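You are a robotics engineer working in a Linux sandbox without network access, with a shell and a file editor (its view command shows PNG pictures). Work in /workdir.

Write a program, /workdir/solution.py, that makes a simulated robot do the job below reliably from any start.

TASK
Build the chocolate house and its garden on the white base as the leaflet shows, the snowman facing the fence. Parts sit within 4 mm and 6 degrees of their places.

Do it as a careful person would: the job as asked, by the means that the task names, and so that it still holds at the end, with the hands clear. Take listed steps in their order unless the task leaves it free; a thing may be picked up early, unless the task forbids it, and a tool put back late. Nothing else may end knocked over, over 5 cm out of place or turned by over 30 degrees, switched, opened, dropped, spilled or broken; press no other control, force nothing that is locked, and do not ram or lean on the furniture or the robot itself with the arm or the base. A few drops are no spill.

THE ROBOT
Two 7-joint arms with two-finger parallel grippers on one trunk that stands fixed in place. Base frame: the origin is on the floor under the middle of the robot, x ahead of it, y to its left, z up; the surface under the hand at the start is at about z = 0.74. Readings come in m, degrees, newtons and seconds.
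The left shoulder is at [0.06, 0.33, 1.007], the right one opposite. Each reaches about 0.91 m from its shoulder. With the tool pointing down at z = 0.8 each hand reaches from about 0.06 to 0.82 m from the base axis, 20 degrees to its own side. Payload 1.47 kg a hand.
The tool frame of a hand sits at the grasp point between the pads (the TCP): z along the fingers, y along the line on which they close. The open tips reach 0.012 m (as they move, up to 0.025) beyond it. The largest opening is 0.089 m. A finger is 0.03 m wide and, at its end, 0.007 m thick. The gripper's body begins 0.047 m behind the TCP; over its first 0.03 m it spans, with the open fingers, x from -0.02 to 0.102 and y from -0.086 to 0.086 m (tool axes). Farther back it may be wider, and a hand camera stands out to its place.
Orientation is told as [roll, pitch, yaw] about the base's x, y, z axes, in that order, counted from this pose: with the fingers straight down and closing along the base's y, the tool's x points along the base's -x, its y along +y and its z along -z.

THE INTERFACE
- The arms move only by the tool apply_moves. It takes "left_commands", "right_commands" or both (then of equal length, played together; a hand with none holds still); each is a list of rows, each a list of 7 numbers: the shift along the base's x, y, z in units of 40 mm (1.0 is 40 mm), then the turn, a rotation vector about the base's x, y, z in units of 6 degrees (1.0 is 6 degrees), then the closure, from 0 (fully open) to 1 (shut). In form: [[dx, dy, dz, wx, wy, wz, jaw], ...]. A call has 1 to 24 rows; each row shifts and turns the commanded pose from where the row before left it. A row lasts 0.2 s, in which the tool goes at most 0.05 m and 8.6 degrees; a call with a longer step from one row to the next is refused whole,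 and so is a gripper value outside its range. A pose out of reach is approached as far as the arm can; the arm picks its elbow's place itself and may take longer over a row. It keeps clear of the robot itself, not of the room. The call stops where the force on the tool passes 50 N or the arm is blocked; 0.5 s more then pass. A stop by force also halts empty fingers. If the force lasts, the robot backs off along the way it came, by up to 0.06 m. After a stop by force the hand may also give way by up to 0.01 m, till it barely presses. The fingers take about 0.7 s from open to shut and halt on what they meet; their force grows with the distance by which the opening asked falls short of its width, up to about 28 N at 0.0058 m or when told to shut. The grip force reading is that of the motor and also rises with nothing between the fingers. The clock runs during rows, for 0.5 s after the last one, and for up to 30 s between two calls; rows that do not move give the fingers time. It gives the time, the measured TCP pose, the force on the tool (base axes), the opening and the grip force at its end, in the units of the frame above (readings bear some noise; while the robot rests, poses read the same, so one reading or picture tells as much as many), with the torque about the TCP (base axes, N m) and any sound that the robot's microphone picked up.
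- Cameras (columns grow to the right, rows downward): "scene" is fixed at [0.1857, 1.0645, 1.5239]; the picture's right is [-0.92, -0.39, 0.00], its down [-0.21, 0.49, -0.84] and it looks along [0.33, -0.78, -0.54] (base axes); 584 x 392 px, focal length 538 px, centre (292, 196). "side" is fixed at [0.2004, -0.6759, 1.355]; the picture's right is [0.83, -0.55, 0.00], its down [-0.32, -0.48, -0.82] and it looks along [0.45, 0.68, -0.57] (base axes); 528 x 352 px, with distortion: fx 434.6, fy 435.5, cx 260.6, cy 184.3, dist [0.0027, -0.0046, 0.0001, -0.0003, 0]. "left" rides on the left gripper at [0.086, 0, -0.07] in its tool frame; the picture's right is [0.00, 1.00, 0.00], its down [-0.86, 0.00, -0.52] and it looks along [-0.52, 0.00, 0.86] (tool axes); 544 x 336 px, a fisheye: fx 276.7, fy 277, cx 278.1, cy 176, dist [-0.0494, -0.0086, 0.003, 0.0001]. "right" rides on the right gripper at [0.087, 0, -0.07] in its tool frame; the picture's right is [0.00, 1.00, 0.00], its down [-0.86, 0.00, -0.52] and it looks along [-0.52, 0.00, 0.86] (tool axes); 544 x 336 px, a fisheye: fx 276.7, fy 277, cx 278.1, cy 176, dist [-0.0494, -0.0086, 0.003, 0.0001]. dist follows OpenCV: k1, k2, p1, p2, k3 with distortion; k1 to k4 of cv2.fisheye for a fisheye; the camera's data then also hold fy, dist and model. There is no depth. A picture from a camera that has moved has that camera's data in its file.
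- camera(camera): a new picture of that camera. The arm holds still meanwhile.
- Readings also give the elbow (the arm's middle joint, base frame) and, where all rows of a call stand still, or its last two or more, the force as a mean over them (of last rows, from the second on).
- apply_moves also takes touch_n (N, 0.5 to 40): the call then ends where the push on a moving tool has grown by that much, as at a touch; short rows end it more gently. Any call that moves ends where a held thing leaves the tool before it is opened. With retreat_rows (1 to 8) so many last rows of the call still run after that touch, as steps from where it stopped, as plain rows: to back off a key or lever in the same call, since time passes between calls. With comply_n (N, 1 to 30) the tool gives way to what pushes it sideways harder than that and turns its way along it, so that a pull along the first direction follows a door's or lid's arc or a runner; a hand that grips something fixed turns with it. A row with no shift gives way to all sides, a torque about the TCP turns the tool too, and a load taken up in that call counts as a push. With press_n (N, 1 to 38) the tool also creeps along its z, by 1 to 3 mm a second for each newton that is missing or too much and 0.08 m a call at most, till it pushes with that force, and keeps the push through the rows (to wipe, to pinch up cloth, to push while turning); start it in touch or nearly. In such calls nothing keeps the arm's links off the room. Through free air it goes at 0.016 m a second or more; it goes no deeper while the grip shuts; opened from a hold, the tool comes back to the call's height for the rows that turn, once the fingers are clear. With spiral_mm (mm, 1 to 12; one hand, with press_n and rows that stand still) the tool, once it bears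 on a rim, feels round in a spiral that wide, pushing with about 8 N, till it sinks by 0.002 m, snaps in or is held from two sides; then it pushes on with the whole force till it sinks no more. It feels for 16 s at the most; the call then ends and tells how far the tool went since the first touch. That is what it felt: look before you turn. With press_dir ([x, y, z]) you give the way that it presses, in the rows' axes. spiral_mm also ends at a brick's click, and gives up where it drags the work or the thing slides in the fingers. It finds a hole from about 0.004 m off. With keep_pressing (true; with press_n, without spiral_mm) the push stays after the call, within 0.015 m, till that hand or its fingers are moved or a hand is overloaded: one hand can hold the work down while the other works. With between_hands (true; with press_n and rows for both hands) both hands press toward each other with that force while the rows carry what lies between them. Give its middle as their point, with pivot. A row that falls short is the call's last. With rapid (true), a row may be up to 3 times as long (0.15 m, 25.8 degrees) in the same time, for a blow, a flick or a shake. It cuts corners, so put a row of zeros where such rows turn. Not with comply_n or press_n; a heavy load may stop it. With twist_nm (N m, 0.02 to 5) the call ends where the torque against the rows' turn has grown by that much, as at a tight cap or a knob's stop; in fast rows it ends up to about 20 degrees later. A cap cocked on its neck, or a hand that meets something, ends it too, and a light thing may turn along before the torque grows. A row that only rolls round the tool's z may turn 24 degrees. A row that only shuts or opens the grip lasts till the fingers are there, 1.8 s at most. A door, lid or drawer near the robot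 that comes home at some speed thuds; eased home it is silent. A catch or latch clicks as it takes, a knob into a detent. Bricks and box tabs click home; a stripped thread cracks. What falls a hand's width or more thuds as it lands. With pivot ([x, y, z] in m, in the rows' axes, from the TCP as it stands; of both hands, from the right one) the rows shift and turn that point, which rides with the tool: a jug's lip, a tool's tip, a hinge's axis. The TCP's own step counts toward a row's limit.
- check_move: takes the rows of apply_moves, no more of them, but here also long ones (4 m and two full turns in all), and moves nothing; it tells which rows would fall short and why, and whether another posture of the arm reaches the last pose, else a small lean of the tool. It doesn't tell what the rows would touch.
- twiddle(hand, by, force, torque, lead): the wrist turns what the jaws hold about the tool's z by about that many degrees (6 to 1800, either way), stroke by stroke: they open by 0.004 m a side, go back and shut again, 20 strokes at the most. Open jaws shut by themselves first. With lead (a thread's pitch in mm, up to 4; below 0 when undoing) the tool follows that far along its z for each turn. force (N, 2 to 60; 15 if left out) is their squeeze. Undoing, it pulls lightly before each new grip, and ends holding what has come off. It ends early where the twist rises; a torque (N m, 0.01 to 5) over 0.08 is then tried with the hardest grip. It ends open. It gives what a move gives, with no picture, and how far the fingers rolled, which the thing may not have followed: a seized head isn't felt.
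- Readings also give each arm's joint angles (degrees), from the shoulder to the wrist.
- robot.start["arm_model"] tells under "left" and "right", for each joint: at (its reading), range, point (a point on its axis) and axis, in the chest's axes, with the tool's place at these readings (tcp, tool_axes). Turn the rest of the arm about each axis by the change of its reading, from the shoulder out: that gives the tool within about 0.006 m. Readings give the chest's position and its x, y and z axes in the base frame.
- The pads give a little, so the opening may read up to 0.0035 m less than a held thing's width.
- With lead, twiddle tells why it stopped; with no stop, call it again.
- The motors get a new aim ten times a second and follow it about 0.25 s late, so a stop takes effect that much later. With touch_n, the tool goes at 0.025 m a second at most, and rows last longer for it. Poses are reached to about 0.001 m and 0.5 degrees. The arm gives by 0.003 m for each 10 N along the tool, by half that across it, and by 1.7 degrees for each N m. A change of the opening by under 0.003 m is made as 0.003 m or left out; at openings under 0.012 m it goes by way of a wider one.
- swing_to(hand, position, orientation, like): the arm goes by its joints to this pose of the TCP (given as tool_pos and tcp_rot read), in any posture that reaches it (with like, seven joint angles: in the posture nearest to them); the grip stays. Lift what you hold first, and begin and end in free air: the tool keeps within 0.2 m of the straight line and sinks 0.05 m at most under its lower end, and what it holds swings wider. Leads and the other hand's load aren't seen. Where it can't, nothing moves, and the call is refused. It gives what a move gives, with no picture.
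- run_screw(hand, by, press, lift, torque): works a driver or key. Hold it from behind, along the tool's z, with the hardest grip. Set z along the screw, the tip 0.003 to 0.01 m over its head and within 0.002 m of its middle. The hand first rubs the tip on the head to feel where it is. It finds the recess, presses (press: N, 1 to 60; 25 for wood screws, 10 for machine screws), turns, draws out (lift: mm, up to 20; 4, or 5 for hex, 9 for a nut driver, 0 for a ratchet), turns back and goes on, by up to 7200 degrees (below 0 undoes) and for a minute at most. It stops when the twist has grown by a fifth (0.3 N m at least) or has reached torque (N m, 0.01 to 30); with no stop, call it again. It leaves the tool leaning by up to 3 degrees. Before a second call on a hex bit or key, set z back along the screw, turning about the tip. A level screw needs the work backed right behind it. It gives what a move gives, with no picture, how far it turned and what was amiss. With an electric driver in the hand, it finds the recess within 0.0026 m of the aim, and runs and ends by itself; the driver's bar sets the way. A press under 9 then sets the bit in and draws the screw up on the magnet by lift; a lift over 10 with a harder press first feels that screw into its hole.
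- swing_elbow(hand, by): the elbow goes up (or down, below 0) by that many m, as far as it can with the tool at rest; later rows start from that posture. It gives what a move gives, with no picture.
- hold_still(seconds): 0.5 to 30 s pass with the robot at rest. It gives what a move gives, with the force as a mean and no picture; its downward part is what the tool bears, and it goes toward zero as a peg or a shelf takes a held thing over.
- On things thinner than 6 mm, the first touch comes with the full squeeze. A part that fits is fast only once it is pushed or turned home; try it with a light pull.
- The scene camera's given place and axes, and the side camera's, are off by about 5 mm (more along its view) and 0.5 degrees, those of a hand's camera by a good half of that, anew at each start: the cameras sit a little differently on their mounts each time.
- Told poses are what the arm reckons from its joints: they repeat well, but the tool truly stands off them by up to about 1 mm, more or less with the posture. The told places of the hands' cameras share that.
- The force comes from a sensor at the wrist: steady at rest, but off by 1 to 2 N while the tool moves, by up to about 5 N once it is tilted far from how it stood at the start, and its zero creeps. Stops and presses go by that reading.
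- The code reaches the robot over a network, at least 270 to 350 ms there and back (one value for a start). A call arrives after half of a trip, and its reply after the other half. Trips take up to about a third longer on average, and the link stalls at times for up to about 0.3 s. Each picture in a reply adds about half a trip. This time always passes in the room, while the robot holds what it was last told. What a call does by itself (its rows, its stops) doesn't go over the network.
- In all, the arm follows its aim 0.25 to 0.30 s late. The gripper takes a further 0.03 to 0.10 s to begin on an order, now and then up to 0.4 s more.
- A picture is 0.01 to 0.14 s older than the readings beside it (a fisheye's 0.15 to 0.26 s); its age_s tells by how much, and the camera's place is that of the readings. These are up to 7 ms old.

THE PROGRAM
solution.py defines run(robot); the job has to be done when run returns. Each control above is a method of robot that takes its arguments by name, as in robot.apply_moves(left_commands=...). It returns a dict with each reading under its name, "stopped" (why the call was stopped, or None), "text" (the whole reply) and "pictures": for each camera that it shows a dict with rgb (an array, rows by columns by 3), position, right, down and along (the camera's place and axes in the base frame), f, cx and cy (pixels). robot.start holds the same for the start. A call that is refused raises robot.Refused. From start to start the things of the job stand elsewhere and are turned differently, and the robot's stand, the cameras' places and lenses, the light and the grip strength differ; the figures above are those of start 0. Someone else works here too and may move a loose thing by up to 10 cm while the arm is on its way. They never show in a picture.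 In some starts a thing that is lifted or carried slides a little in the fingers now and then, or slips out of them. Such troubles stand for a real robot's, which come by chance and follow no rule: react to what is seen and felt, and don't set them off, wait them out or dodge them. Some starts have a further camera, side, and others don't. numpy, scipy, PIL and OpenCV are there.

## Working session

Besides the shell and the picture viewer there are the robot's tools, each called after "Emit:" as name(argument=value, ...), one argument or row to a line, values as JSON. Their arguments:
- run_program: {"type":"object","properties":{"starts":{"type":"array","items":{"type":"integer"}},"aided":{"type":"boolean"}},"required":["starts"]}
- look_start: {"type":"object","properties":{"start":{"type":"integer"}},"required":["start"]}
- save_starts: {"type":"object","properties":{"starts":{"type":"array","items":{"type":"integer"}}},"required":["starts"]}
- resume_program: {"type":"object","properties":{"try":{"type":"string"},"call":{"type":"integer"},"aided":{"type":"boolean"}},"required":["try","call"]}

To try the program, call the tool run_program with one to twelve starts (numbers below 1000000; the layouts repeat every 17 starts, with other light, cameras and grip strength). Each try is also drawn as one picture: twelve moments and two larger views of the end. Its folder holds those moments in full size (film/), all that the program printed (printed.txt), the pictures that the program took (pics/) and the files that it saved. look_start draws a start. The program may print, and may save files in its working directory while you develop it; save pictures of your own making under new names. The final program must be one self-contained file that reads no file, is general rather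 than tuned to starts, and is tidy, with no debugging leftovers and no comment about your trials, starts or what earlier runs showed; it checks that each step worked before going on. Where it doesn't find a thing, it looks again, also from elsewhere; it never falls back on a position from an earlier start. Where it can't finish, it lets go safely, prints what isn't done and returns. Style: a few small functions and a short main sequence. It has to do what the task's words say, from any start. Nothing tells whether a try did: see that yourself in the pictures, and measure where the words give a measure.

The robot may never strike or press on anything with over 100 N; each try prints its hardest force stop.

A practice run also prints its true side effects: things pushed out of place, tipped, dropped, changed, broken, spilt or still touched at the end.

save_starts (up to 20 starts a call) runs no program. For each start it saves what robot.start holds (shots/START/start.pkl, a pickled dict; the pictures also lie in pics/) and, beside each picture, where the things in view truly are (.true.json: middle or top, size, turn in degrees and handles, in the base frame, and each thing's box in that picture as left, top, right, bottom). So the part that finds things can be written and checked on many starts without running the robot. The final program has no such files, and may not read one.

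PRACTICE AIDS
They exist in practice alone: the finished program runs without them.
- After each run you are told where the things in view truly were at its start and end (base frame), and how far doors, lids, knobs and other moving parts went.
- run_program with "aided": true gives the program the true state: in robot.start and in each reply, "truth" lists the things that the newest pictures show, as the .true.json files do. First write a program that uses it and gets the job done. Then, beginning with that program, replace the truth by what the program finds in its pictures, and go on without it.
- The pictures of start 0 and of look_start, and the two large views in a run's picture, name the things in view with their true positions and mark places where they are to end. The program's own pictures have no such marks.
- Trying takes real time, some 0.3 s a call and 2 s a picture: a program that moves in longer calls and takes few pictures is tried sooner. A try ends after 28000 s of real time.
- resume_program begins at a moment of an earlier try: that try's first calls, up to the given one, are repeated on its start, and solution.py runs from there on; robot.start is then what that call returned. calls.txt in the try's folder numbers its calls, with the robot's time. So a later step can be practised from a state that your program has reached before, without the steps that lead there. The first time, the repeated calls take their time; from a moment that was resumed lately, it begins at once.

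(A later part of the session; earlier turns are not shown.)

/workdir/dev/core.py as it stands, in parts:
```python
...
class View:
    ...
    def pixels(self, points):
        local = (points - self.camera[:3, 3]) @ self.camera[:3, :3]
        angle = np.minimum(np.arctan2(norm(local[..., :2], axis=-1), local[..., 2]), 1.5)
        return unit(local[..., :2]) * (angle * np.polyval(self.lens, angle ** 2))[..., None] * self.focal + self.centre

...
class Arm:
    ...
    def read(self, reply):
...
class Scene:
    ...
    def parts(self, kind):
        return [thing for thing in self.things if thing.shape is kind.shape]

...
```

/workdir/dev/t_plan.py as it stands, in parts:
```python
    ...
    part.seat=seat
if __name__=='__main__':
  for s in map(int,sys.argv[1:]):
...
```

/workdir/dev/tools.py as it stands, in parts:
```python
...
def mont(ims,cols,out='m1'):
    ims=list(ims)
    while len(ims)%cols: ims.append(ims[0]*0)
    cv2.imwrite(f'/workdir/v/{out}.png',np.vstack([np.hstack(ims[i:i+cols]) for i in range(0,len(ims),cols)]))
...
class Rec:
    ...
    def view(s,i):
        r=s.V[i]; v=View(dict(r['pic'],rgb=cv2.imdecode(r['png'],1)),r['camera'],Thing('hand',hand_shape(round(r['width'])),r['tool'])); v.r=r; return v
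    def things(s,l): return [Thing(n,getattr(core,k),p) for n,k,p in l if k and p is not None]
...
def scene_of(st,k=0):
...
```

Emit:
run_program(
  starts=[0,1,2,3,4,5,7,8,9,11],
  aided=true,
)

```text
start 0: the program ran to its end; ended at 945 s after 390 calls; force stops 1, the hardest at 50 N; side effects: none; picture: runs/018_start0/film.png
truly, at the start (base frame, m): snow base middle [0.586, 0.114, 0.748], turned -95.0 degrees; gable wall middle [0.588, 0.344, 0.796], turned -91.0 degrees; gable wall middle [0.546, 0.345, 0.796], turned -91.0 degrees; side wall middle [0.504, 0.345, 0.776], turned -91.0 degrees; side wall middle [0.462, 0.346, 0.776], turned -91.0 degrees; door slab middle [0.42, 0.346, 0.774], turned -91.0 degrees; fir tree middle [0.686, -0.099, 0.79], turned -90.0 degrees; fir tree middle [0.687, -0.193, 0.79], turned -90.0 degrees; fence panel middle [0.642, -0.1, 0.766], turned -90.0 degrees; fence panel middle [0.643, -0.194, 0.766], turned -90.0 degrees; roof slab middle [0.767, -0.052, 0.755], turned 180.0 degrees; candy stick middle [0.59, -0.075, 0.776], turned -90.0 degrees; roof slab middle [0.763, 0.105, 0.755], turned -161.0 degrees; candy stick middle [0.59, -0.121, 0.776], turned -90.0 degrees; wafer roll middle [0.532, -0.147, 0.762], turned 0.0 degrees; snowman body middle [0.758, -0.299, 0.759], turned 118.0 degrees
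truly, at the end (base frame, m): snow base middle [0.586, 0.114, 0.748], turned -95.0 degrees; gable wall middle [0.588, 0.344, 0.796], turned -91.0 degrees; gable wall middle [0.546, 0.346, 0.796], turned -91.0 degrees; side wall middle [0.504, 0.345, 0.776], turned -91.0 degrees; side wall middle [0.575, 0.17, 0.759], turned 146.0 degrees; door slab middle [0.42, 0.346, 0.774], turned -91.0 degrees; fir tree middle [0.686, -0.099, 0.79], turned -90.0 degrees; fir tree middle [0.687, -0.193, 0.79], turned -90.0 degrees; fence panel middle [0.642, -0.1, 0.766], turned -90.0 degrees; fence panel middle [0.521, 0.074, 0.759], turned 107.0 degrees; roof slab middle [0.767, -0.052, 0.755], turned 180.0 degrees; candy stick middle [0.59, -0.075, 0.776], turned -90.0 degrees; roof slab middle [0.763, 0.105, 0.755], turned -161.0 degrees; candy stick middle [0.588, -0.12, 0.776], turned -87.0 degrees; wafer roll middle [0.533, -0.147, 0.762], turned -180.0 degrees; snowman body middle [0.609, -0.098, 0.774], turned -19.0 degrees
o 
  DROP-wall-swing o o o <379 pick: side wall wasn't caught> <405 approach: left arm fell short: stopped in row 9 (left hand): the force on the tool passed its limit at 50 N (the readings are from after the stop); the commanded pose is now the measured one> <434 pick: side wall wasn't caught> <434 plan: and can bring the side wall to its place> FAIL 
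  DROP-body-swing o o o <615 plan: and can bring the snowman's body to its place> FAIL 
  DROP-ence-descent o o <747 approach: fence lost> o <794 approach: fence lost> o o o <935 plan: and can bring the fence to its place> FAIL
calls 390 pics 103 sim 945 real 1755 cpu 118

start 1: the program ran to its end; ended at 426 s after 188 calls; force stops 0; side effects: none; picture: runs/018_start1/film.png
truly, at the start (base frame, m): snow base middle [0.431, 0.086, 0.748], turned -7.0 degrees; gable wall middle [0.632, 0.312, 0.796], turned -116.0 degrees; gable wall middle [0.594, 0.331, 0.796], turned -116.0 degrees; side wall middle [0.557, 0.349, 0.776], turned -116.0 degrees; side wall middle [0.519, 0.368, 0.776], turned -116.0 degrees; door slab middle [0.481, 0.386, 0.774], turned -116.0 degrees; fir tree middle [0.645, -0.156, 0.79], turned -91.0 degrees; fir tree middle [0.643, -0.25, 0.79], turned -91.0 degrees; fence panel middle [0.601, -0.155, 0.766], turned -91.0 degrees; fence panel middle [0.599, -0.249, 0.766], turned -91.0 degrees; roof slab middle [0.717, -0.01, 0.755], turned 179.0 degrees; candy stick middle [0.549, -0.13, 0.776], turned -91.0 degrees; roof slab middle [0.655, 0.135, 0.755], turned 165.0 degrees; candy stick middle [0.548, -0.176, 0.776], turned -91.0 degrees; wafer roll middle [0.49, -0.201, 0.762], turned -1.0 degrees; snowman body middle [0.401, -0.113, 0.759], turned 115.0 degrees
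truly, at the end (base frame, m): snow base middle [0.431, 0.086, 0.748], turned -7.0 degrees; gable wall middle [0.632, 0.312, 0.796], turned -116.0 degrees; gable wall middle [0.736, 0.265, 0.8], turned -156.0 degrees; side wall middle [0.547, 0.321, 0.786], turned -97.0 degrees; side wall middle [0.519, 0.368, 0.776], turned -116.0 degrees; door slab middle [0.481, 0.386, 0.774], turned -116.0 degrees; fir tree middle [0.645, -0.156, 0.79], turned -91.0 degrees; fir tree middle [0.643, -0.25, 0.79], turned -91.0 degrees; fence panel middle [0.601, -0.155, 0.766], turned -91.0 degrees; fence panel middle [0.599, -0.249, 0.766], turned -91.0 degrees; roof slab middle [0.717, -0.01, 0.755], turned 179.0 degrees; candy stick middle [0.396, 0.016, 0.776], turned -91.0 degrees; roof slab middle [0.655, 0.135, 0.755], turned 165.0 degrees; candy stick middle [0.548, -0.176, 0.776], turned -91.0 degrees; wafer roll middle [0.49, -0.201, 0.762], turned -1.0 degrees; snowman body middle [0.401, -0.113, 0.759], turned 115.0 degrees

  DROP-able-swing o <211 plan: and can bring the gable to its place> FAIL 
  DROP-wall-swing o <285 plan: and can bring the side wall to its place> FAIL 
  DROP-tick-swing o tickL1 OK
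calls 188 pics 48 sim 425 real 881 cpu 52

start 2: the program ran to its end; ended at 324 s after 135 calls; force stops 0; side effects: none; picture: runs/018_start2/film.png
truly, at the start (base frame, m): snow base middle [0.561, 0.106, 0.748], turned -90.0 degrees; gable wall middle [0.565, 0.372, 0.796], turned -100.0 degrees; gable wall middle [0.524, 0.379, 0.796], turned -100.0 degrees; side wall middle [0.482, 0.387, 0.776], turned -100.0 degrees; side wall middle [0.441, 0.394, 0.776], turned -100.0 degrees; door slab middle [0.4, 0.401, 0.774], turned -100.0 degrees; fir tree middle [0.567, -0.099, 0.79], turned -91.0 degrees; fir tree middle [0.564, -0.193, 0.79], turned -91.0 degrees; fence panel middle [0.523, -0.098, 0.766], turned -91.0 degrees; fence panel middle [0.52, -0.192, 0.766], turned -91.0 degrees; roof slab middle [0.716, 0.026, 0.755], turned 179.0 degrees; candy stick middle [0.471, -0.072, 0.776], turned -91.0 degrees; roof slab middle [0.361, 0.14, 0.755], turned -3.0 degrees; candy stick middle [0.47, -0.118, 0.776], turned -91.0 degrees; wafer roll middle [0.411, -0.142, 0.762], turned -1.0 degrees; snowman body middle [0.686, -0.138, 0.759], turned -59.0 degrees
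truly, at the end (base frame, m): snow base middle [0.561, 0.106, 0.748], turned -90.0 degrees; gable wall middle [0.565, 0.372, 0.796], turned -100.0 degrees; gable wall middle [0.524, 0.379, 0.796], turned -100.0 degrees; side wall middle [0.482, 0.387, 0.776], turned -100.0 degrees; side wall middle [0.441, 0.394, 0.776], turned -100.0 degrees; door slab middle [0.4, 0.401, 0.774], turned -100.0 degrees; fir tree middle [0.607, 0.207, 0.79], turned -90.0 degrees; fir tree middle [0.564, -0.193, 0.79], turned -91.0 degrees; fence panel middle [0.523, -0.098, 0.766], turned -91.0 degrees; fence panel middle [0.52, -0.192, 0.766], turned -91.0 degrees; roof slab middle [0.716, 0.026, 0.755], turned 179.0 degrees; candy stick middle [0.471, -0.072, 0.776], turned -91.0 degrees; roof slab middle [0.361, 0.14, 0.755], turned -3.0 degrees; candy stick middle [0.47, -0.118, 0.776], turned -91.0 degrees; wafer roll middle [0.411, -0.142, 0.762], turned -1.0 degrees; snowman body middle [0.546, -0.006, 0.775], turned 75.0 degrees
<141 plan: and can bring the door to its place> FAIL 
  DROP-tree-descent o OK 
  DROP-body-swing o <314 plan: and can bring the snowman's body to its place> FAIL
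calls 135 pics 34 sim 324 real 674 cpu 39

start 3: the program ran to its end; ended at 60 s after 27 calls; force stops 0; side effects: none; picture: runs/018_start3/film.png
truly, at the start (base frame, m): snow base middle [0.443, 0.152, 0.748], turned -7.0 degrees; gable wall middle [0.753, 0.353, 0.796], turned -90.0 degrees; gable wall middle [0.711, 0.353, 0.796], turned -90.0 degrees; side wall middle [0.669, 0.353, 0.776], turned -90.0 degrees; side wall middle [0.627, 0.353, 0.776], turned -90.0 degrees; door slab middle [0.585, 0.354, 0.774], turned -90.0 degrees; fir tree middle [0.645, -0.114, 0.79], turned -107.0 degrees; fir tree middle [0.617, -0.203, 0.79], turned -107.0 degrees; fence panel middle [0.603, -0.1, 0.766], turned -107.0 degrees; fence panel middle [0.575, -0.19, 0.766], turned -107.0 degrees; roof slab middle [0.744, 0.041, 0.755], turned 178.0 degrees; candy stick middle [0.561, -0.061, 0.776], turned -107.0 degrees; roof slab middle [0.71, 0.197, 0.755], turned -167.0 degrees; candy stick middle [0.547, -0.105, 0.776], turned -107.0 degrees; wafer roll middle [0.483, -0.112, 0.762], turned -17.0 degrees; snowman body middle [0.492, -0.29, 0.759], turned -4.0 degrees
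truly, at the end (base frame, m): snow base middle [0.381, 0.187, 0.748], turned -7.0 degrees; gable wall middle [0.753, 0.353, 0.796], turned -90.0 degrees; gable wall middle [0.711, 0.353, 0.796], turned -90.0 degrees; side wall middle [0.669, 0.353, 0.776], turned -90.0 degrees; side wall middle [0.627, 0.353, 0.776], turned -90.0 degrees; door slab middle [0.585, 0.354, 0.774], turned -90.0 degrees; fir tree middle [0.645, -0.114, 0.79], turned -107.0 degrees; fir tree middle [0.617, -0.203, 0.79], turned -107.0 degrees; fence panel middle [0.603, -0.1, 0.766], turned -107.0 degrees; fence panel middle [0.575, -0.19, 0.766], turned -107.0 degrees; roof slab middle [0.744, 0.041, 0.755], turned 178.0 degrees; candy stick middle [0.561, -0.061, 0.776], turned -107.0 degrees; roof slab middle [0.71, 0.197, 0.755], turned -167.0 degrees; candy stick middle [0.547, -0.105, 0.776], turned -107.0 degrees; wafer roll middle [0.483, -0.112, 0.762], turned -17.0 degrees; snowman body middle [0.492, -0.29, 0.759], turned -4.0 degrees
'experiment') or _run)(R)
         ~~~~~~~~~~~~~~~~~~~~~~~~~~~~~~~~~~~~~^^^
  File "solution.py", line 1650, in experiment
    _seed(R); sc=Scene(R); sc.explore()
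                           ~~~~~~~~~~^^
  File "solution.py", line 996, in explore
    views += calibrate(arm, self.base) + self.survey(arm)
             ~~~~~~~~~^^^^^^^^^^^^^^^^
  File "solution.py", line 1576, in g
    try: r=f(*a,**k)
           ~^^^^^^^^
  File "solution.py", line 837, in calibrate
    raise Trouble(f"the {arm.side} camera doesn't see the base well")
<run_path>.Trouble: the left camera doesn't see the base well

<59 calibrate: left camera doesn't see the base well>
calls 27 pics 7 sim 59 real 115 cpu 6

start 4: the program ran to its end; ended at 914 s after 377 calls; force stops 0; side effects: none; picture: runs/018_start4/film.png
truly, at the start (base frame, m): snow base middle [0.541, 0.009, 0.748], turned 154.0 degrees; gable wall middle [0.763, 0.268, 0.796], turned -83.0 degrees; gable wall middle [0.721, 0.263, 0.796], turned -83.0 degrees; side wall middle [0.68, 0.258, 0.776], turned -83.0 degrees; side wall middle [0.638, 0.253, 0.776], turned -83.0 degrees; door slab middle [0.596, 0.249, 0.774], turned -83.0 degrees; fir tree middle [0.615, -0.211, 0.79], turned -89.0 degrees; fir tree middle [0.616, -0.305, 0.79], turned -89.0 degrees; fence panel middle [0.571, -0.212, 0.766], turned -89.0 degrees; fence panel middle [0.572, -0.306, 0.766], turned -89.0 degrees; roof slab middle [0.767, -0.054, 0.755], turned -174.0 degrees; candy stick middle [0.519, -0.188, 0.776], turned -89.0 degrees; roof slab middle [0.759, 0.094, 0.755], turned -176.0 degrees; candy stick middle [0.519, -0.234, 0.776], turned -89.0 degrees; wafer roll middle [0.461, -0.261, 0.762], turned 1.0 degrees; snowman body middle [0.662, -0.442, 0.759], turned 44.0 degrees
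truly, at the end (base frame, m): snow base middle [0.541, 0.009, 0.748], turned 154.0 degrees; gable wall middle [0.51, -0.052, 0.796], turned 154.0 degrees; gable wall middle [0.682, 0.212, 0.807], turned -152.0 degrees; side wall middle [0.682, 0.259, 0.777], turned -83.0 degrees; side wall middle [0.637, 0.253, 0.777], turned -83.0 degrees; door slab middle [0.596, 0.249, 0.774], turned -83.0 degrees; fir tree middle [0.615, -0.211, 0.79], turned -89.0 degrees; fir tree middle [0.616, -0.305, 0.79], turned -89.0 degrees; fence panel middle [0.571, -0.212, 0.766], turned -89.0 degrees; fence panel middle [0.645, 0.04, 0.766], turned 154.0 degrees; roof slab middle [0.767, -0.054, 0.755], turned -174.0 degrees; candy stick middle [0.519, -0.188, 0.776], turned -89.0 degrees; roof slab middle [0.759, 0.094, 0.755], turned -176.0 degrees; candy stick middle [0.519, -0.234, 0.776], turned -89.0 degrees; wafer roll middle [0.461, -0.261, 0.762], turned 1.0 degrees; snowman body middle [0.662, -0.442, 0.759], turned 44.0 degrees

  DROP-able-swing o o o ableL1 OK <374 approach: door lost> o o o <783 find: rack is nowhere to be seen> <783 build: out of time> FAIL 
  DROP-ence-swing o enceR1 OK
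calls 377 pics 121 sim 913 real 1867 cpu 122

start 5: the program ran to its end; ended at 1214 s after 514 calls; force stops 0; side effects: none; picture: runs/018_start5/film.png
truly, at the start (base frame, m): snow base middle [0.4, 0.122, 0.748], turned 4.0 degrees; gable wall middle [0.677, 0.394, 0.796], turned -80.0 degrees; gable wall middle [0.636, 0.386, 0.796], turned -80.0 degrees; side wall middle [0.594, 0.379, 0.776], turned -80.0 degrees; side wall middle [0.553, 0.372, 0.776], turned -80.0 degrees; door slab middle [0.512, 0.364, 0.774], turned -80.0 degrees; fir tree middle [0.649, -0.118, 0.79], turned -90.0 degrees; fir tree middle [0.649, -0.212, 0.79], turned -90.0 degrees; fence panel middle [0.605, -0.118, 0.766], turned -90.0 degrees; fence panel middle [0.605, -0.212, 0.766], turned -90.0 degrees; roof slab middle [0.66, 0.015, 0.755], turned -173.0 degrees; candy stick middle [0.553, -0.093, 0.776], turned -90.0 degrees; roof slab middle [0.696, 0.207, 0.755], turned -170.0 degrees; candy stick middle [0.553, -0.139, 0.776], turned -90.0 degrees; wafer roll middle [0.495, -0.165, 0.762], turned 0.0 degrees; snowman body middle [0.387, -0.048, 0.759], turned 117.0 degrees
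truly, at the end (base frame, m): snow base middle [0.376, 0.13, 0.748], turned 2.0 degrees; gable wall middle [0.677, 0.394, 0.796], turned -80.0 degrees; gable wall middle [0.636, 0.386, 0.796], turned -80.0 degrees; side wall middle [0.594, 0.379, 0.776], turned -80.0 degrees; side wall middle [0.432, 0.194, 0.759], turned -86.0 degrees; door slab middle [0.512, 0.364, 0.774], turned -80.0 degrees; fir tree middle [0.649, -0.118, 0.79], turned -90.0 degrees; fir tree middle [0.649, -0.212, 0.79], turned -90.0 degrees; fence panel middle [0.458, 0.058, 0.766], turned -178.0 degrees; fence panel middle [0.605, -0.212, 0.766], turned -90.0 degrees; roof slab middle [0.66, 0.015, 0.755], turned -173.0 degrees; candy stick middle [0.553, -0.093, 0.776], turned -90.0 degrees; roof slab middle [0.696, 0.207, 0.755], turned -170.0 degrees; candy stick middle [0.553, -0.139, 0.776], turned -90.0 degrees; wafer roll middle [0.495, -0.165, 0.762], turned 0.0 degrees; snowman body middle [0.343, 0.301, 0.756], turned -174.0 degrees
o 
  DROP-wall-swing o o o <346 approach: side wall lost> o o o o o o <597 build: out of time> FAIL 
  DROP-body-swing o _bodyL1 <746 place: snowman's body lost> o <772 plan: and can bring the snowman's body to its place> FAIL 
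  DROP-ence-descent o o o <984 pick: fence wasn't caught> <1019 pick: fence wasn't caught> <1053 pick: fence wasn't caught> <1077 approach: fence lost> o <1143 pick: fence wasn't caught> <1175 pick: fence wasn't caught> <1207 pick: fence wasn't caught> <1207 build: out of time> FAIL
calls 514 pics 136 sim 1214 real 2319 cpu 173

start 7: the program ran to its end; ended at 1163 s after 483 calls; force stops 0; side effects: none; picture: runs/018_start7/film.png
truly, at the start (base frame, m): snow base middle [0.455, 0.027, 0.748], turned 12.0 degrees; gable wall middle [0.529, 0.34, 0.796], turned -53.0 degrees; gable wall middle [0.495, 0.315, 0.796], turned -53.0 degrees; side wall middle [0.462, 0.29, 0.776], turned -53.0 degrees; side wall middle [0.428, 0.264, 0.776], turned -53.0 degrees; door slab middle [0.395, 0.239, 0.774], turned -53.0 degrees; fir tree middle [0.649, -0.168, 0.79], turned -90.0 degrees; fir tree middle [0.649, -0.262, 0.79], turned -90.0 degrees; fence panel middle [0.605, -0.168, 0.766], turned -90.0 degrees; fence panel middle [0.605, -0.262, 0.766], turned -90.0 degrees; roof slab middle [0.714, -0.005, 0.755], turned 176.0 degrees; candy stick middle [0.553, -0.143, 0.776], turned -90.0 degrees; roof slab middle [0.697, 0.173, 0.755], turned -163.0 degrees; candy stick middle [0.553, -0.189, 0.776], turned -90.0 degrees; wafer roll middle [0.495, -0.215, 0.762], turned 0.0 degrees; snowman body middle [0.41, -0.141, 0.759], turned -56.0 degrees
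truly, at the end (base frame, m): snow base middle [0.455, 0.027, 0.748], turned 12.0 degrees; gable wall middle [0.46, 0.003, 0.796], turned 13.0 degrees; gable wall middle [0.505, 0.255, 0.806], turned -111.0 degrees; side wall middle [0.462, 0.29, 0.776], turned -53.0 degrees; side wall middle [0.428, 0.264, 0.776], turned -53.0 degrees; door slab middle [0.455, -0.02, 0.759], turned 101.0 degrees; fir tree middle [0.649, -0.168, 0.79], turned -90.0 degrees; fir tree middle [0.649, -0.262, 0.79], turned -90.0 degrees; fence panel middle [0.605, -0.168, 0.766], turned -90.0 degrees; fence panel middle [0.605, -0.262, 0.766], turned -90.0 degrees; roof slab middle [0.715, -0.006, 0.755], turned 175.0 degrees; candy stick middle [0.553, -0.143, 0.776], turned -90.0 degrees; roof slab middle [0.697, 0.173, 0.755], turned -163.0 degrees; candy stick middle [0.553, -0.189, 0.776], turned -90.0 degrees; wafer roll middle [0.495, -0.215, 0.762], turned 0.0 degrees; snowman body middle [0.556, 0.022, 0.771], turned 171.0 degrees

  DROP-able-swing o o o ableL1 OK 
  DROP-door-descent o <481 plan: and can bring the door to its place> FAIL <520 pick: snowman's body lost> o 
  DROP-body-descent o bodyL1 OK 
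  DROP-head-swing o <790 approach: snowman's head lost> o o o <955 approach: snowman's head lost> o <1013 approach: snowman's head lost> o o o <1155 build: out of time> FAIL
calls 483 pics 128 sim 1162 real 2166 cpu 110

start 8: the program ran to its end; ended at 556 s after 246 calls; force stops 0; side effects: none; picture: runs/018_start8/film.png
truly, at the start (base frame, m): snow base middle [0.498, 0.077, 0.748], turned 6.0 degrees; gable wall middle [0.575, 0.283, 0.796], turned -100.0 degrees; gable wall middle [0.534, 0.29, 0.796], turned -100.0 degrees; side wall middle [0.492, 0.297, 0.776], turned -100.0 degrees; side wall middle [0.451, 0.304, 0.776], turned -100.0 degrees; door slab middle [0.41, 0.311, 0.774], turned -100.0 degrees; fir tree middle [0.705, -0.156, 0.79], turned -92.0 degrees; fir tree middle [0.703, -0.25, 0.79], turned -92.0 degrees; fence panel middle [0.661, -0.155, 0.766], turned -92.0 degrees; fence panel middle [0.659, -0.249, 0.766], turned -92.0 degrees; roof slab middle [0.717, -0.017, 0.755], turned -180.0 degrees; candy stick middle [0.61, -0.128, 0.776], turned -92.0 degrees; roof slab middle [0.717, 0.136, 0.755], turned 177.0 degrees; candy stick middle [0.609, -0.174, 0.776], turned -92.0 degrees; wafer roll middle [0.55, -0.199, 0.762], turned -2.0 degrees; snowman body middle [0.561, -0.353, 0.759], turned 1.0 degrees
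truly, at the end (base frame, m): snow base middle [0.498, 0.077, 0.748], turned 6.0 degrees; gable wall middle [0.491, 0.141, 0.796], turned -174.0 degrees; gable wall middle [0.534, 0.29, 0.796], turned -100.0 degrees; side wall middle [0.492, 0.297, 0.776], turned -100.0 degrees; side wall middle [0.451, 0.086, 0.782], turned -84.0 degrees; door slab middle [0.41, 0.311, 0.774], turned -100.0 degrees; fir tree middle [0.705, -0.156, 0.79], turned -92.0 degrees; fir tree middle [0.703, -0.25, 0.79], turned -92.0 degrees; fence panel middle [0.657, -0.137, 0.776], turned -105.0 degrees; fence panel middle [0.659, -0.249, 0.766], turned -92.0 degrees; roof slab middle [0.717, -0.017, 0.755], turned -180.0 degrees; candy stick middle [0.61, -0.128, 0.776], turned -91.0 degrees; roof slab middle [0.717, 0.136, 0.755], turned 177.0 degrees; candy stick middle [0.609, -0.174, 0.776], turned -91.0 degrees; wafer roll middle [0.55, -0.199, 0.762], turned -2.0 degrees; snowman body middle [0.561, -0.353, 0.759], turned 1.0 degrees

  DROP-able-swing o ableL1 OK 
  DROP-wall-descent o o <361 plan: and can bring the side wall to its place> FAIL o <469 pick: fence wasn't caught> <501 pick: fence wasn't caught> <513 approach: fence lost> o <543 plan: and can bring the fence to its place> FAIL
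calls 246 pics 59 sim 556 real 1078 cpu 74

start 9: the program ran to its end; ended at 1111 s after 458 calls; force stops 1, the hardest at 50 N; side effects: fountain fork blue was pushed out of place; fountain fork blue is still touched; picture: runs/018_start9/film.png
truly, at the start (base frame, m): snow base middle [0.445, -0.016, 0.748], turned -161.0 degrees; gable wall middle [0.643, 0.276, 0.796], turned -88.0 degrees; gable wall middle [0.601, 0.275, 0.796], turned -88.0 degrees; side wall middle [0.559, 0.274, 0.776], turned -88.0 degrees; side wall middle [0.517, 0.272, 0.776], turned -88.0 degrees; door slab middle [0.475, 0.271, 0.774], turned -88.0 degrees; fir tree middle [0.649, -0.218, 0.79], turned -90.0 degrees; fir tree middle [0.649, -0.312, 0.79], turned -90.0 degrees; fence panel middle [0.605, -0.218, 0.766], turned -90.0 degrees; fence panel middle [0.605, -0.312, 0.766], turned -90.0 degrees; roof slab middle [0.683, -0.055, 0.755], turned -158.0 degrees; candy stick middle [0.553, -0.193, 0.776], turned -90.0 degrees; roof slab middle [0.694, 0.098, 0.755], turned 171.0 degrees; candy stick middle [0.553, -0.239, 0.776], turned -90.0 degrees; wafer roll middle [0.495, -0.265, 0.762], turned 0.0 degrees; snowman body middle [0.538, -0.439, 0.759], turned -147.0 degrees
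truly, at the end (base frame, m): snow base middle [0.445, -0.016, 0.748], turned -161.0 degrees; gable wall middle [0.464, -0.082, 0.801], turned 18.0 degrees; gable wall middle [0.643, 0.276, 0.796], turned 91.0 degrees; side wall middle [0.559, 0.274, 0.776], turned -88.0 degrees; side wall middle [0.517, 0.272, 0.776], turned -88.0 degrees; door slab middle [0.381, 0.019, 0.759], turned -52.0 degrees; fir tree middle [0.606, -0.142, 0.743], turned -84.0 degrees; fir tree middle [0.649, -0.312, 0.79], turned -90.0 degrees; fence panel middle [0.605, -0.218, 0.766], turned -90.0 degrees; fence panel middle [0.605, -0.312, 0.766], turned -90.0 degrees; roof slab middle [0.683, -0.055, 0.755], turned -158.0 degrees; candy stick middle [0.553, -0.193, 0.776], turned -90.0 degrees; roof slab middle [0.694, 0.098, 0.755], turned 171.0 degrees; candy stick middle [0.553, -0.239, 0.776], turned -90.0 degrees; wafer roll middle [0.495, -0.265, 0.762], turned 0.0 degrees; snowman body middle [0.538, -0.439, 0.759], turned -147.0 degrees

  DROP-able-descent o o o <499 set_in: gable would not go in> ^ableL1 <552 build: out of time> FAIL *ableL3 
  DROP-door-swing o o o <816 pick: door wasn't caught> <844 pick: door wasn't caught> <862 approach: left arm fell short: None> <880 approach: left arm fell short: stopped in row 8 (left hand): the force on the tool passed its limit at 50 N (the readings are from after the stop); the commanded pose is now the measured one> <906 pick: door wasn't caught> <932 pick: door wasn't caught> <958 pick: door wasn't caught> <977 approach: left arm fell short: None> <1003 pick: door wasn't caught> <1028 pick: door wasn't caught> <1028 build: out of time> FAIL 
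  DROP-tree-swing o <1097 plan: and can bring the tree to its place> FAIL
calls 458 pics 110 sim 1111 real 2360 cpu 110

start 11: the program ran to its end; ended at 1208 s after 490 calls; force stops 0; side effects: none; picture: runs/018_start11/film.png
truly, at the start (base frame, m): snow base middle [0.608, 0.012, 0.748], turned -85.0 degrees; gable wall middle [0.646, 0.248, 0.796], turned -98.0 degrees; gable wall middle [0.605, 0.254, 0.796], turned -98.0 degrees; side wall middle [0.563, 0.259, 0.776], turned -98.0 degrees; side wall middle [0.521, 0.265, 0.776], turned -98.0 degrees; door slab middle [0.48, 0.271, 0.774], turned -98.0 degrees; fir tree middle [0.648, -0.22, 0.79], turned -76.0 degrees; fir tree middle [0.67, -0.311, 0.79], turned -76.0 degrees; fence panel middle [0.605, -0.231, 0.766], turned -76.0 degrees; fence panel middle [0.628, -0.322, 0.766], turned -76.0 degrees; roof slab middle [0.77, -0.075, 0.755], turned -180.0 degrees; candy stick middle [0.548, -0.219, 0.776], turned -76.0 degrees; roof slab middle [0.769, 0.087, 0.755], turned -179.0 degrees; candy stick middle [0.56, -0.264, 0.776], turned -76.0 degrees; wafer roll middle [0.509, -0.303, 0.762], turned 14.0 degrees; snowman body middle [0.744, -0.332, 0.759], turned 173.0 degrees
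truly, at the end (base frame, m): snow base middle [0.608, 0.012, 0.748], turned -85.0 degrees; gable wall middle [0.646, 0.248, 0.796], turned -98.0 degrees; gable wall middle [0.605, 0.254, 0.796], turned -98.0 degrees; side wall middle [0.563, 0.259, 0.776], turned -98.0 degrees; side wall middle [0.521, 0.265, 0.776], turned -98.0 degrees; door slab middle [0.48, 0.271, 0.774], turned -98.0 degrees; fir tree middle [0.627, 0.076, 0.759], turned 97.0 degrees; fir tree middle [0.672, -0.322, 0.79], turned -76.0 degrees; fence panel middle [0.605, -0.231, 0.766], turned -76.0 degrees; fence panel middle [0.628, -0.322, 0.766], turned -76.0 degrees; roof slab middle [0.77, -0.075, 0.755], turned -180.0 degrees; candy stick middle [0.548, -0.219, 0.776], turned -76.0 degrees; roof slab middle [0.769, 0.087, 0.755], turned -179.0 degrees; candy stick middle [0.53, 0.061, 0.76], turned 18.0 degrees; wafer roll middle [0.509, -0.303, 0.762], turned 14.0 degrees; snowman body middle [0.784, -0.288, 0.758], turned 112.0 degrees

  DROP-tree-swing o o o o o o o <536 approach: tree lost> o <560 build: out of time> FAIL 
  DROP-body-swing o <640 plan: and can bring the snowman's body to its place> FAIL 
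  DROP-tick-swing o o <775 approach: candy stick lost> o o o <962 approach: candy stick lost> o o o o o <1199 build: out of time> FAIL
calls 490 pics 141 sim 1208 real 2246 cpu 149
```

```bash
cd /workdir; for s in 0 1 2 4 5 7 8 9 11; do echo "== $s"; sed -n '/DROP/,$p' runs/018_start$s/log.txt | grep -E "DROP|found" | sed -E 's/ +/ /g; s/found (.*) \[([^]]*)\] (FALLEN|upright) [0-9.]+s truth/\1 \3/' | cut -c1-100; done
```

```text
== 0
216 DROP side wall swing [515.5 300.7 977.74]
348 side wall FALLEN [114.9 -49.5 235.3] tilt 0/95 dyaw 87.8
476 DROP snowman's body swing [ 619.94 -135.73 980.2 ]
616 snowman's body upright [242.1 120.1 14.7] tilt 115/0 dyaw -18.0
662 DROP fence descent [506.17 40.07 919.2 ]
728 fence FALLEN [-39.7 36.8 -7.1] tilt 90/9 dyaw 22.2
777 fence upright [54.4 33. -0.7] tilt 90/0 dyaw 22.3
936 fence upright [ -5.2 179.3 -0.7] tilt 90/0 dyaw -66.9
== 1
188 DROP gable swing [475.76 180.33 962.44]
212 gable upright [137.2 -28.8 10.2] tilt 76/0 dyaw 16.1
256 DROP side wall swing [545.74 317.72 967.97]
285 side wall FALLEN [-221.9 -20.7 -62.8] tilt 0/18 dyaw -75.2
333 DROP candy stick swing [411.41 5.24 970.28]
367 candy stick upright [-0.2 -0.1 16.2] tilt 0/0 dyaw -4.0
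== 2
205 DROP tree descent [606.63 207.54 842.67]
239 tree upright [ 0.5 -0.2 0.6] tilt 0/0 dyaw 0.2
283 DROP snowman's body swing [548.34 -7.76 979.7 ]
314 snowman's body upright [ 143.3 -257.2 16. ] tilt 0/0 dyaw 2.3
== 4
198 DROP gable swing [642.57 272.05 959.7 ]
294 gable upright [-0.1 -0.3 -1.3] tilt 0/0 dyaw 0.4
784 door FALLEN [ -38.5 -142.1 -229.5] tilt 0/125 dyaw -81.4
822 DROP fence swing [ 570.99 -304.55 969.95]
850 fence upright [1.2 0.1 0.1] tilt 0/0 dyaw 0.2
== 5
204 DROP side wall swing [424.69 186.69 971.79]
334 side wall FALLEN [-739.7 -98.1 -125.7] tilt 0/13 dyaw 4.2
598 side wall upright [-2.7 0.3 -0.4] tilt 0/0 dyaw -1.0
640 DROP snowman's body swing [400.07 -33.69 981.14]
674 snowman's body FALLEN [ 2.1 -1.2 5.8] tilt 55/162 dyaw -68.1
773 snowman's body FALLEN [ 2.7 -3.2 3.8] tilt 80/155 dyaw -79.9
820 DROP fence descent [484.04 53.59 905.51]
953 fence FALLEN [ 0. 4.8 -2.9] tilt 9/164 dyaw -0.2
1109 fence FALLEN [ -65.5 -22.5 -126.3] tilt 0/48 dyaw 19.0
== 7
200 DROP gable swing [504.05 254.36 962.32]
339 gable upright [ 1.2 1.1 -0.6] tilt 0/0 dyaw -0.4
451 DROP door descent [461.53 -7.19 838.7 ]
482 door upright [-19.6 -18.3 -15. ] tilt 90/0 dyaw 85.7
549 snowman's body FALLEN [-0.2 -1.4 -1.1] tilt 0/17 dyaw -61.1
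596 DROP snowman's body descent [554.31 23.63 852.22]
630 snowman's body FALLEN [ 2.4 1.4 -1.4] tilt 55/31 dyaw -70.6
738 DROP snowman's head swing [ 649.19 -292.72 964.5 ]
768 snowman's head upright None
933 snowman's head upright None
988 snowman's head upright None
1156 snowman's head FALLEN None
== 8
186 DROP gable swing [575.34 284.15 959.04]
212 gable upright [ 0.7 0.7 -0.5] tilt 0/0 dyaw -0.7
300 DROP side wall descent [449.19 93.44 965.5 ]
362 side wall upright [ -3.1 -75.1 -0.8] tilt 0/0 dyaw -6.5
430 fence FALLEN [-175.8 -119. 112.6] tilt 0/132 dyaw 88.5
543 fence upright [403.5 149.2 9.7] tilt 0/0 dyaw -5.5
== 9
193 DROP gable descent [466.11 -80.68 898.36]
295 gable upright [-0.7 1.2 -0.8] tilt 0/0 dyaw 0.6
652 DROP door swing [434.81 32.74 983.28]
782 door FALLEN [ 224.9 436.2 -171.4] tilt 90/90 dyaw 35.9
1067 DROP tree swing [ 556.98 -157.9 983.27]
1097 tree FALLEN [ 1.4 0.6 -0.8] tilt 90/90 dyaw 0.3
== 11
194 DROP tree swing [578.05 69.31 970.31]
515 tree FALLEN [225.7 308.6 113.8] tilt 90/75 dyaw 34.3
561 tree upright [ 19.8 100.6 -30.8] tilt 90/0 dyaw 0.9
610 DROP snowman's body swing [ 622.96 -133.11 980.44]
640 snowman's body FALLEN [197. -38.2 -2.7] tilt 119/164 dyaw 57.1
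690 DROP candy stick swing [531.69 28.3 970.1 ]
755 candy stick upright [444.6 60.2 -9.8] tilt 93/0 dyaw -51.9
944 candy stick FALLEN [ 13.9 -187.7 -90.3] tilt 93/144 dyaw 2.3
1200 candy stick FALLEN [243.9 -23.7 267.6] tilt 93/82 dyaw -53.1
```

```bash
cd /workdir; cat > dev/t_fall.py <<'E'
from tools import *
import re
TN={'gable':'gable wall','side wall':'side wall','door':'door slab','tree':'fir tree','fence':'fence panel','roof':'roof slab','candy stick':'candy stick',"snowman's body":'snowman body','wafer':'wafer roll'}
def cases(runs):
    for r in runs:
        R=Rec(r); log=open(R.dir+'/log.txt').read()
        for m in re.finditer(r'DROP (.*) (swing|descent|lift) .*?\n(?:.*\n)*?\d+ find (.*) views \[(.*)\]',log):
            idx=list(map(int,m[4].split(','))); f=next(f for f in R.F if 'find' in f and f['views']==idx)
            sc=scene_of(f['state']); part=sc.things[f['find']]; cand=[]
            for v in R.V[idx[0]:idx[0]+14]:
                for t in v['truth'] or []:
                    c=np.array(t['centre'])*1e3
                    if t['name']==TN.get(part.name) and all(norm(c-o.middle)>6 for o in sc.parts(part.kind) if o is not part): cand.append(t)
            yield r[4:].replace('start','')+part.name[-4:],R,sc,part,idx,(cand[0] if cand else None)
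RUNS=['018_start%d'%s for s in (0,1,2,4,5,7,8,9,11)]
if __name__=='__main__':
    ims=[]
    for name,R,sc,part,idx,t in cases(RUNS):
        if not ims: print(t)
        if t is None: print(name,None); continue
        c=np.array(t['centre'])*1e3; print(name,c,t['tilt'],end=' | ')
        vs=[R.view(i) for i in idx]; v=min(vs,key=lambda v:norm(v.pixels(c)-(272,150)))
        u=v.pixels(c); im=cv2.getRectSubPix(v.rgb[:,:,::-1].astype(np.uint8),(190,150),(float(u[0]),float(u[1])))[::-1,::-1].copy()
        cv2.putText(im,name,(3,14),0,.5,(0,255,255),1); ims.append(im)
    mont(ims,6)
E
dev/py dev/t_fall.py
```

```text
{'name': 'side wall', 'centre': [0.575, 0.17, 0.759], 'size': [0.081, 0.007, 0.061], 'yaw': 146.0, 'tilt': 90, 'foot_top_z': [0.756, 0.763]}
0wall [575. 170. 759.] 90 | 0body [608. -98. 774.] 115 | 0ence [521.  74. 759.] 90 | 1able [736. 265. 800.] 76 | 1wall [547. 321. 786.] 0 | 1tick [412.   6. 786.] 0 | 2tree [607. 207. 790.] 0 | 2body [546.  -6. 775.] 0 | 4able [682. 212. 807.] 80 | 4ence [ 572. -307.  766.] 0 | 5wall [425. 186. 786.] 0 | 5body [386. -76. 755.] 55 | 5ence [484.  54. 771.] 9 | 7able [505. 255. 806.] 0 | 7door [455. -20. 759.] 90 | 7body [664.  38. 755.] 55 | 7head None
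8able [575. 284. 796.] 0 | 8wall [451.  86. 782.] 8 | 9able [468. -81. 801.] 6 | 9door [381.  19. 759.] 90 | 9tree [ 606. -142.  743.] 90 | 11tree [627.  76. 759.] 90 | 11body [ 784. -288.  758.] 119 | 11tick [530.  61. 760.] 93 | 
```

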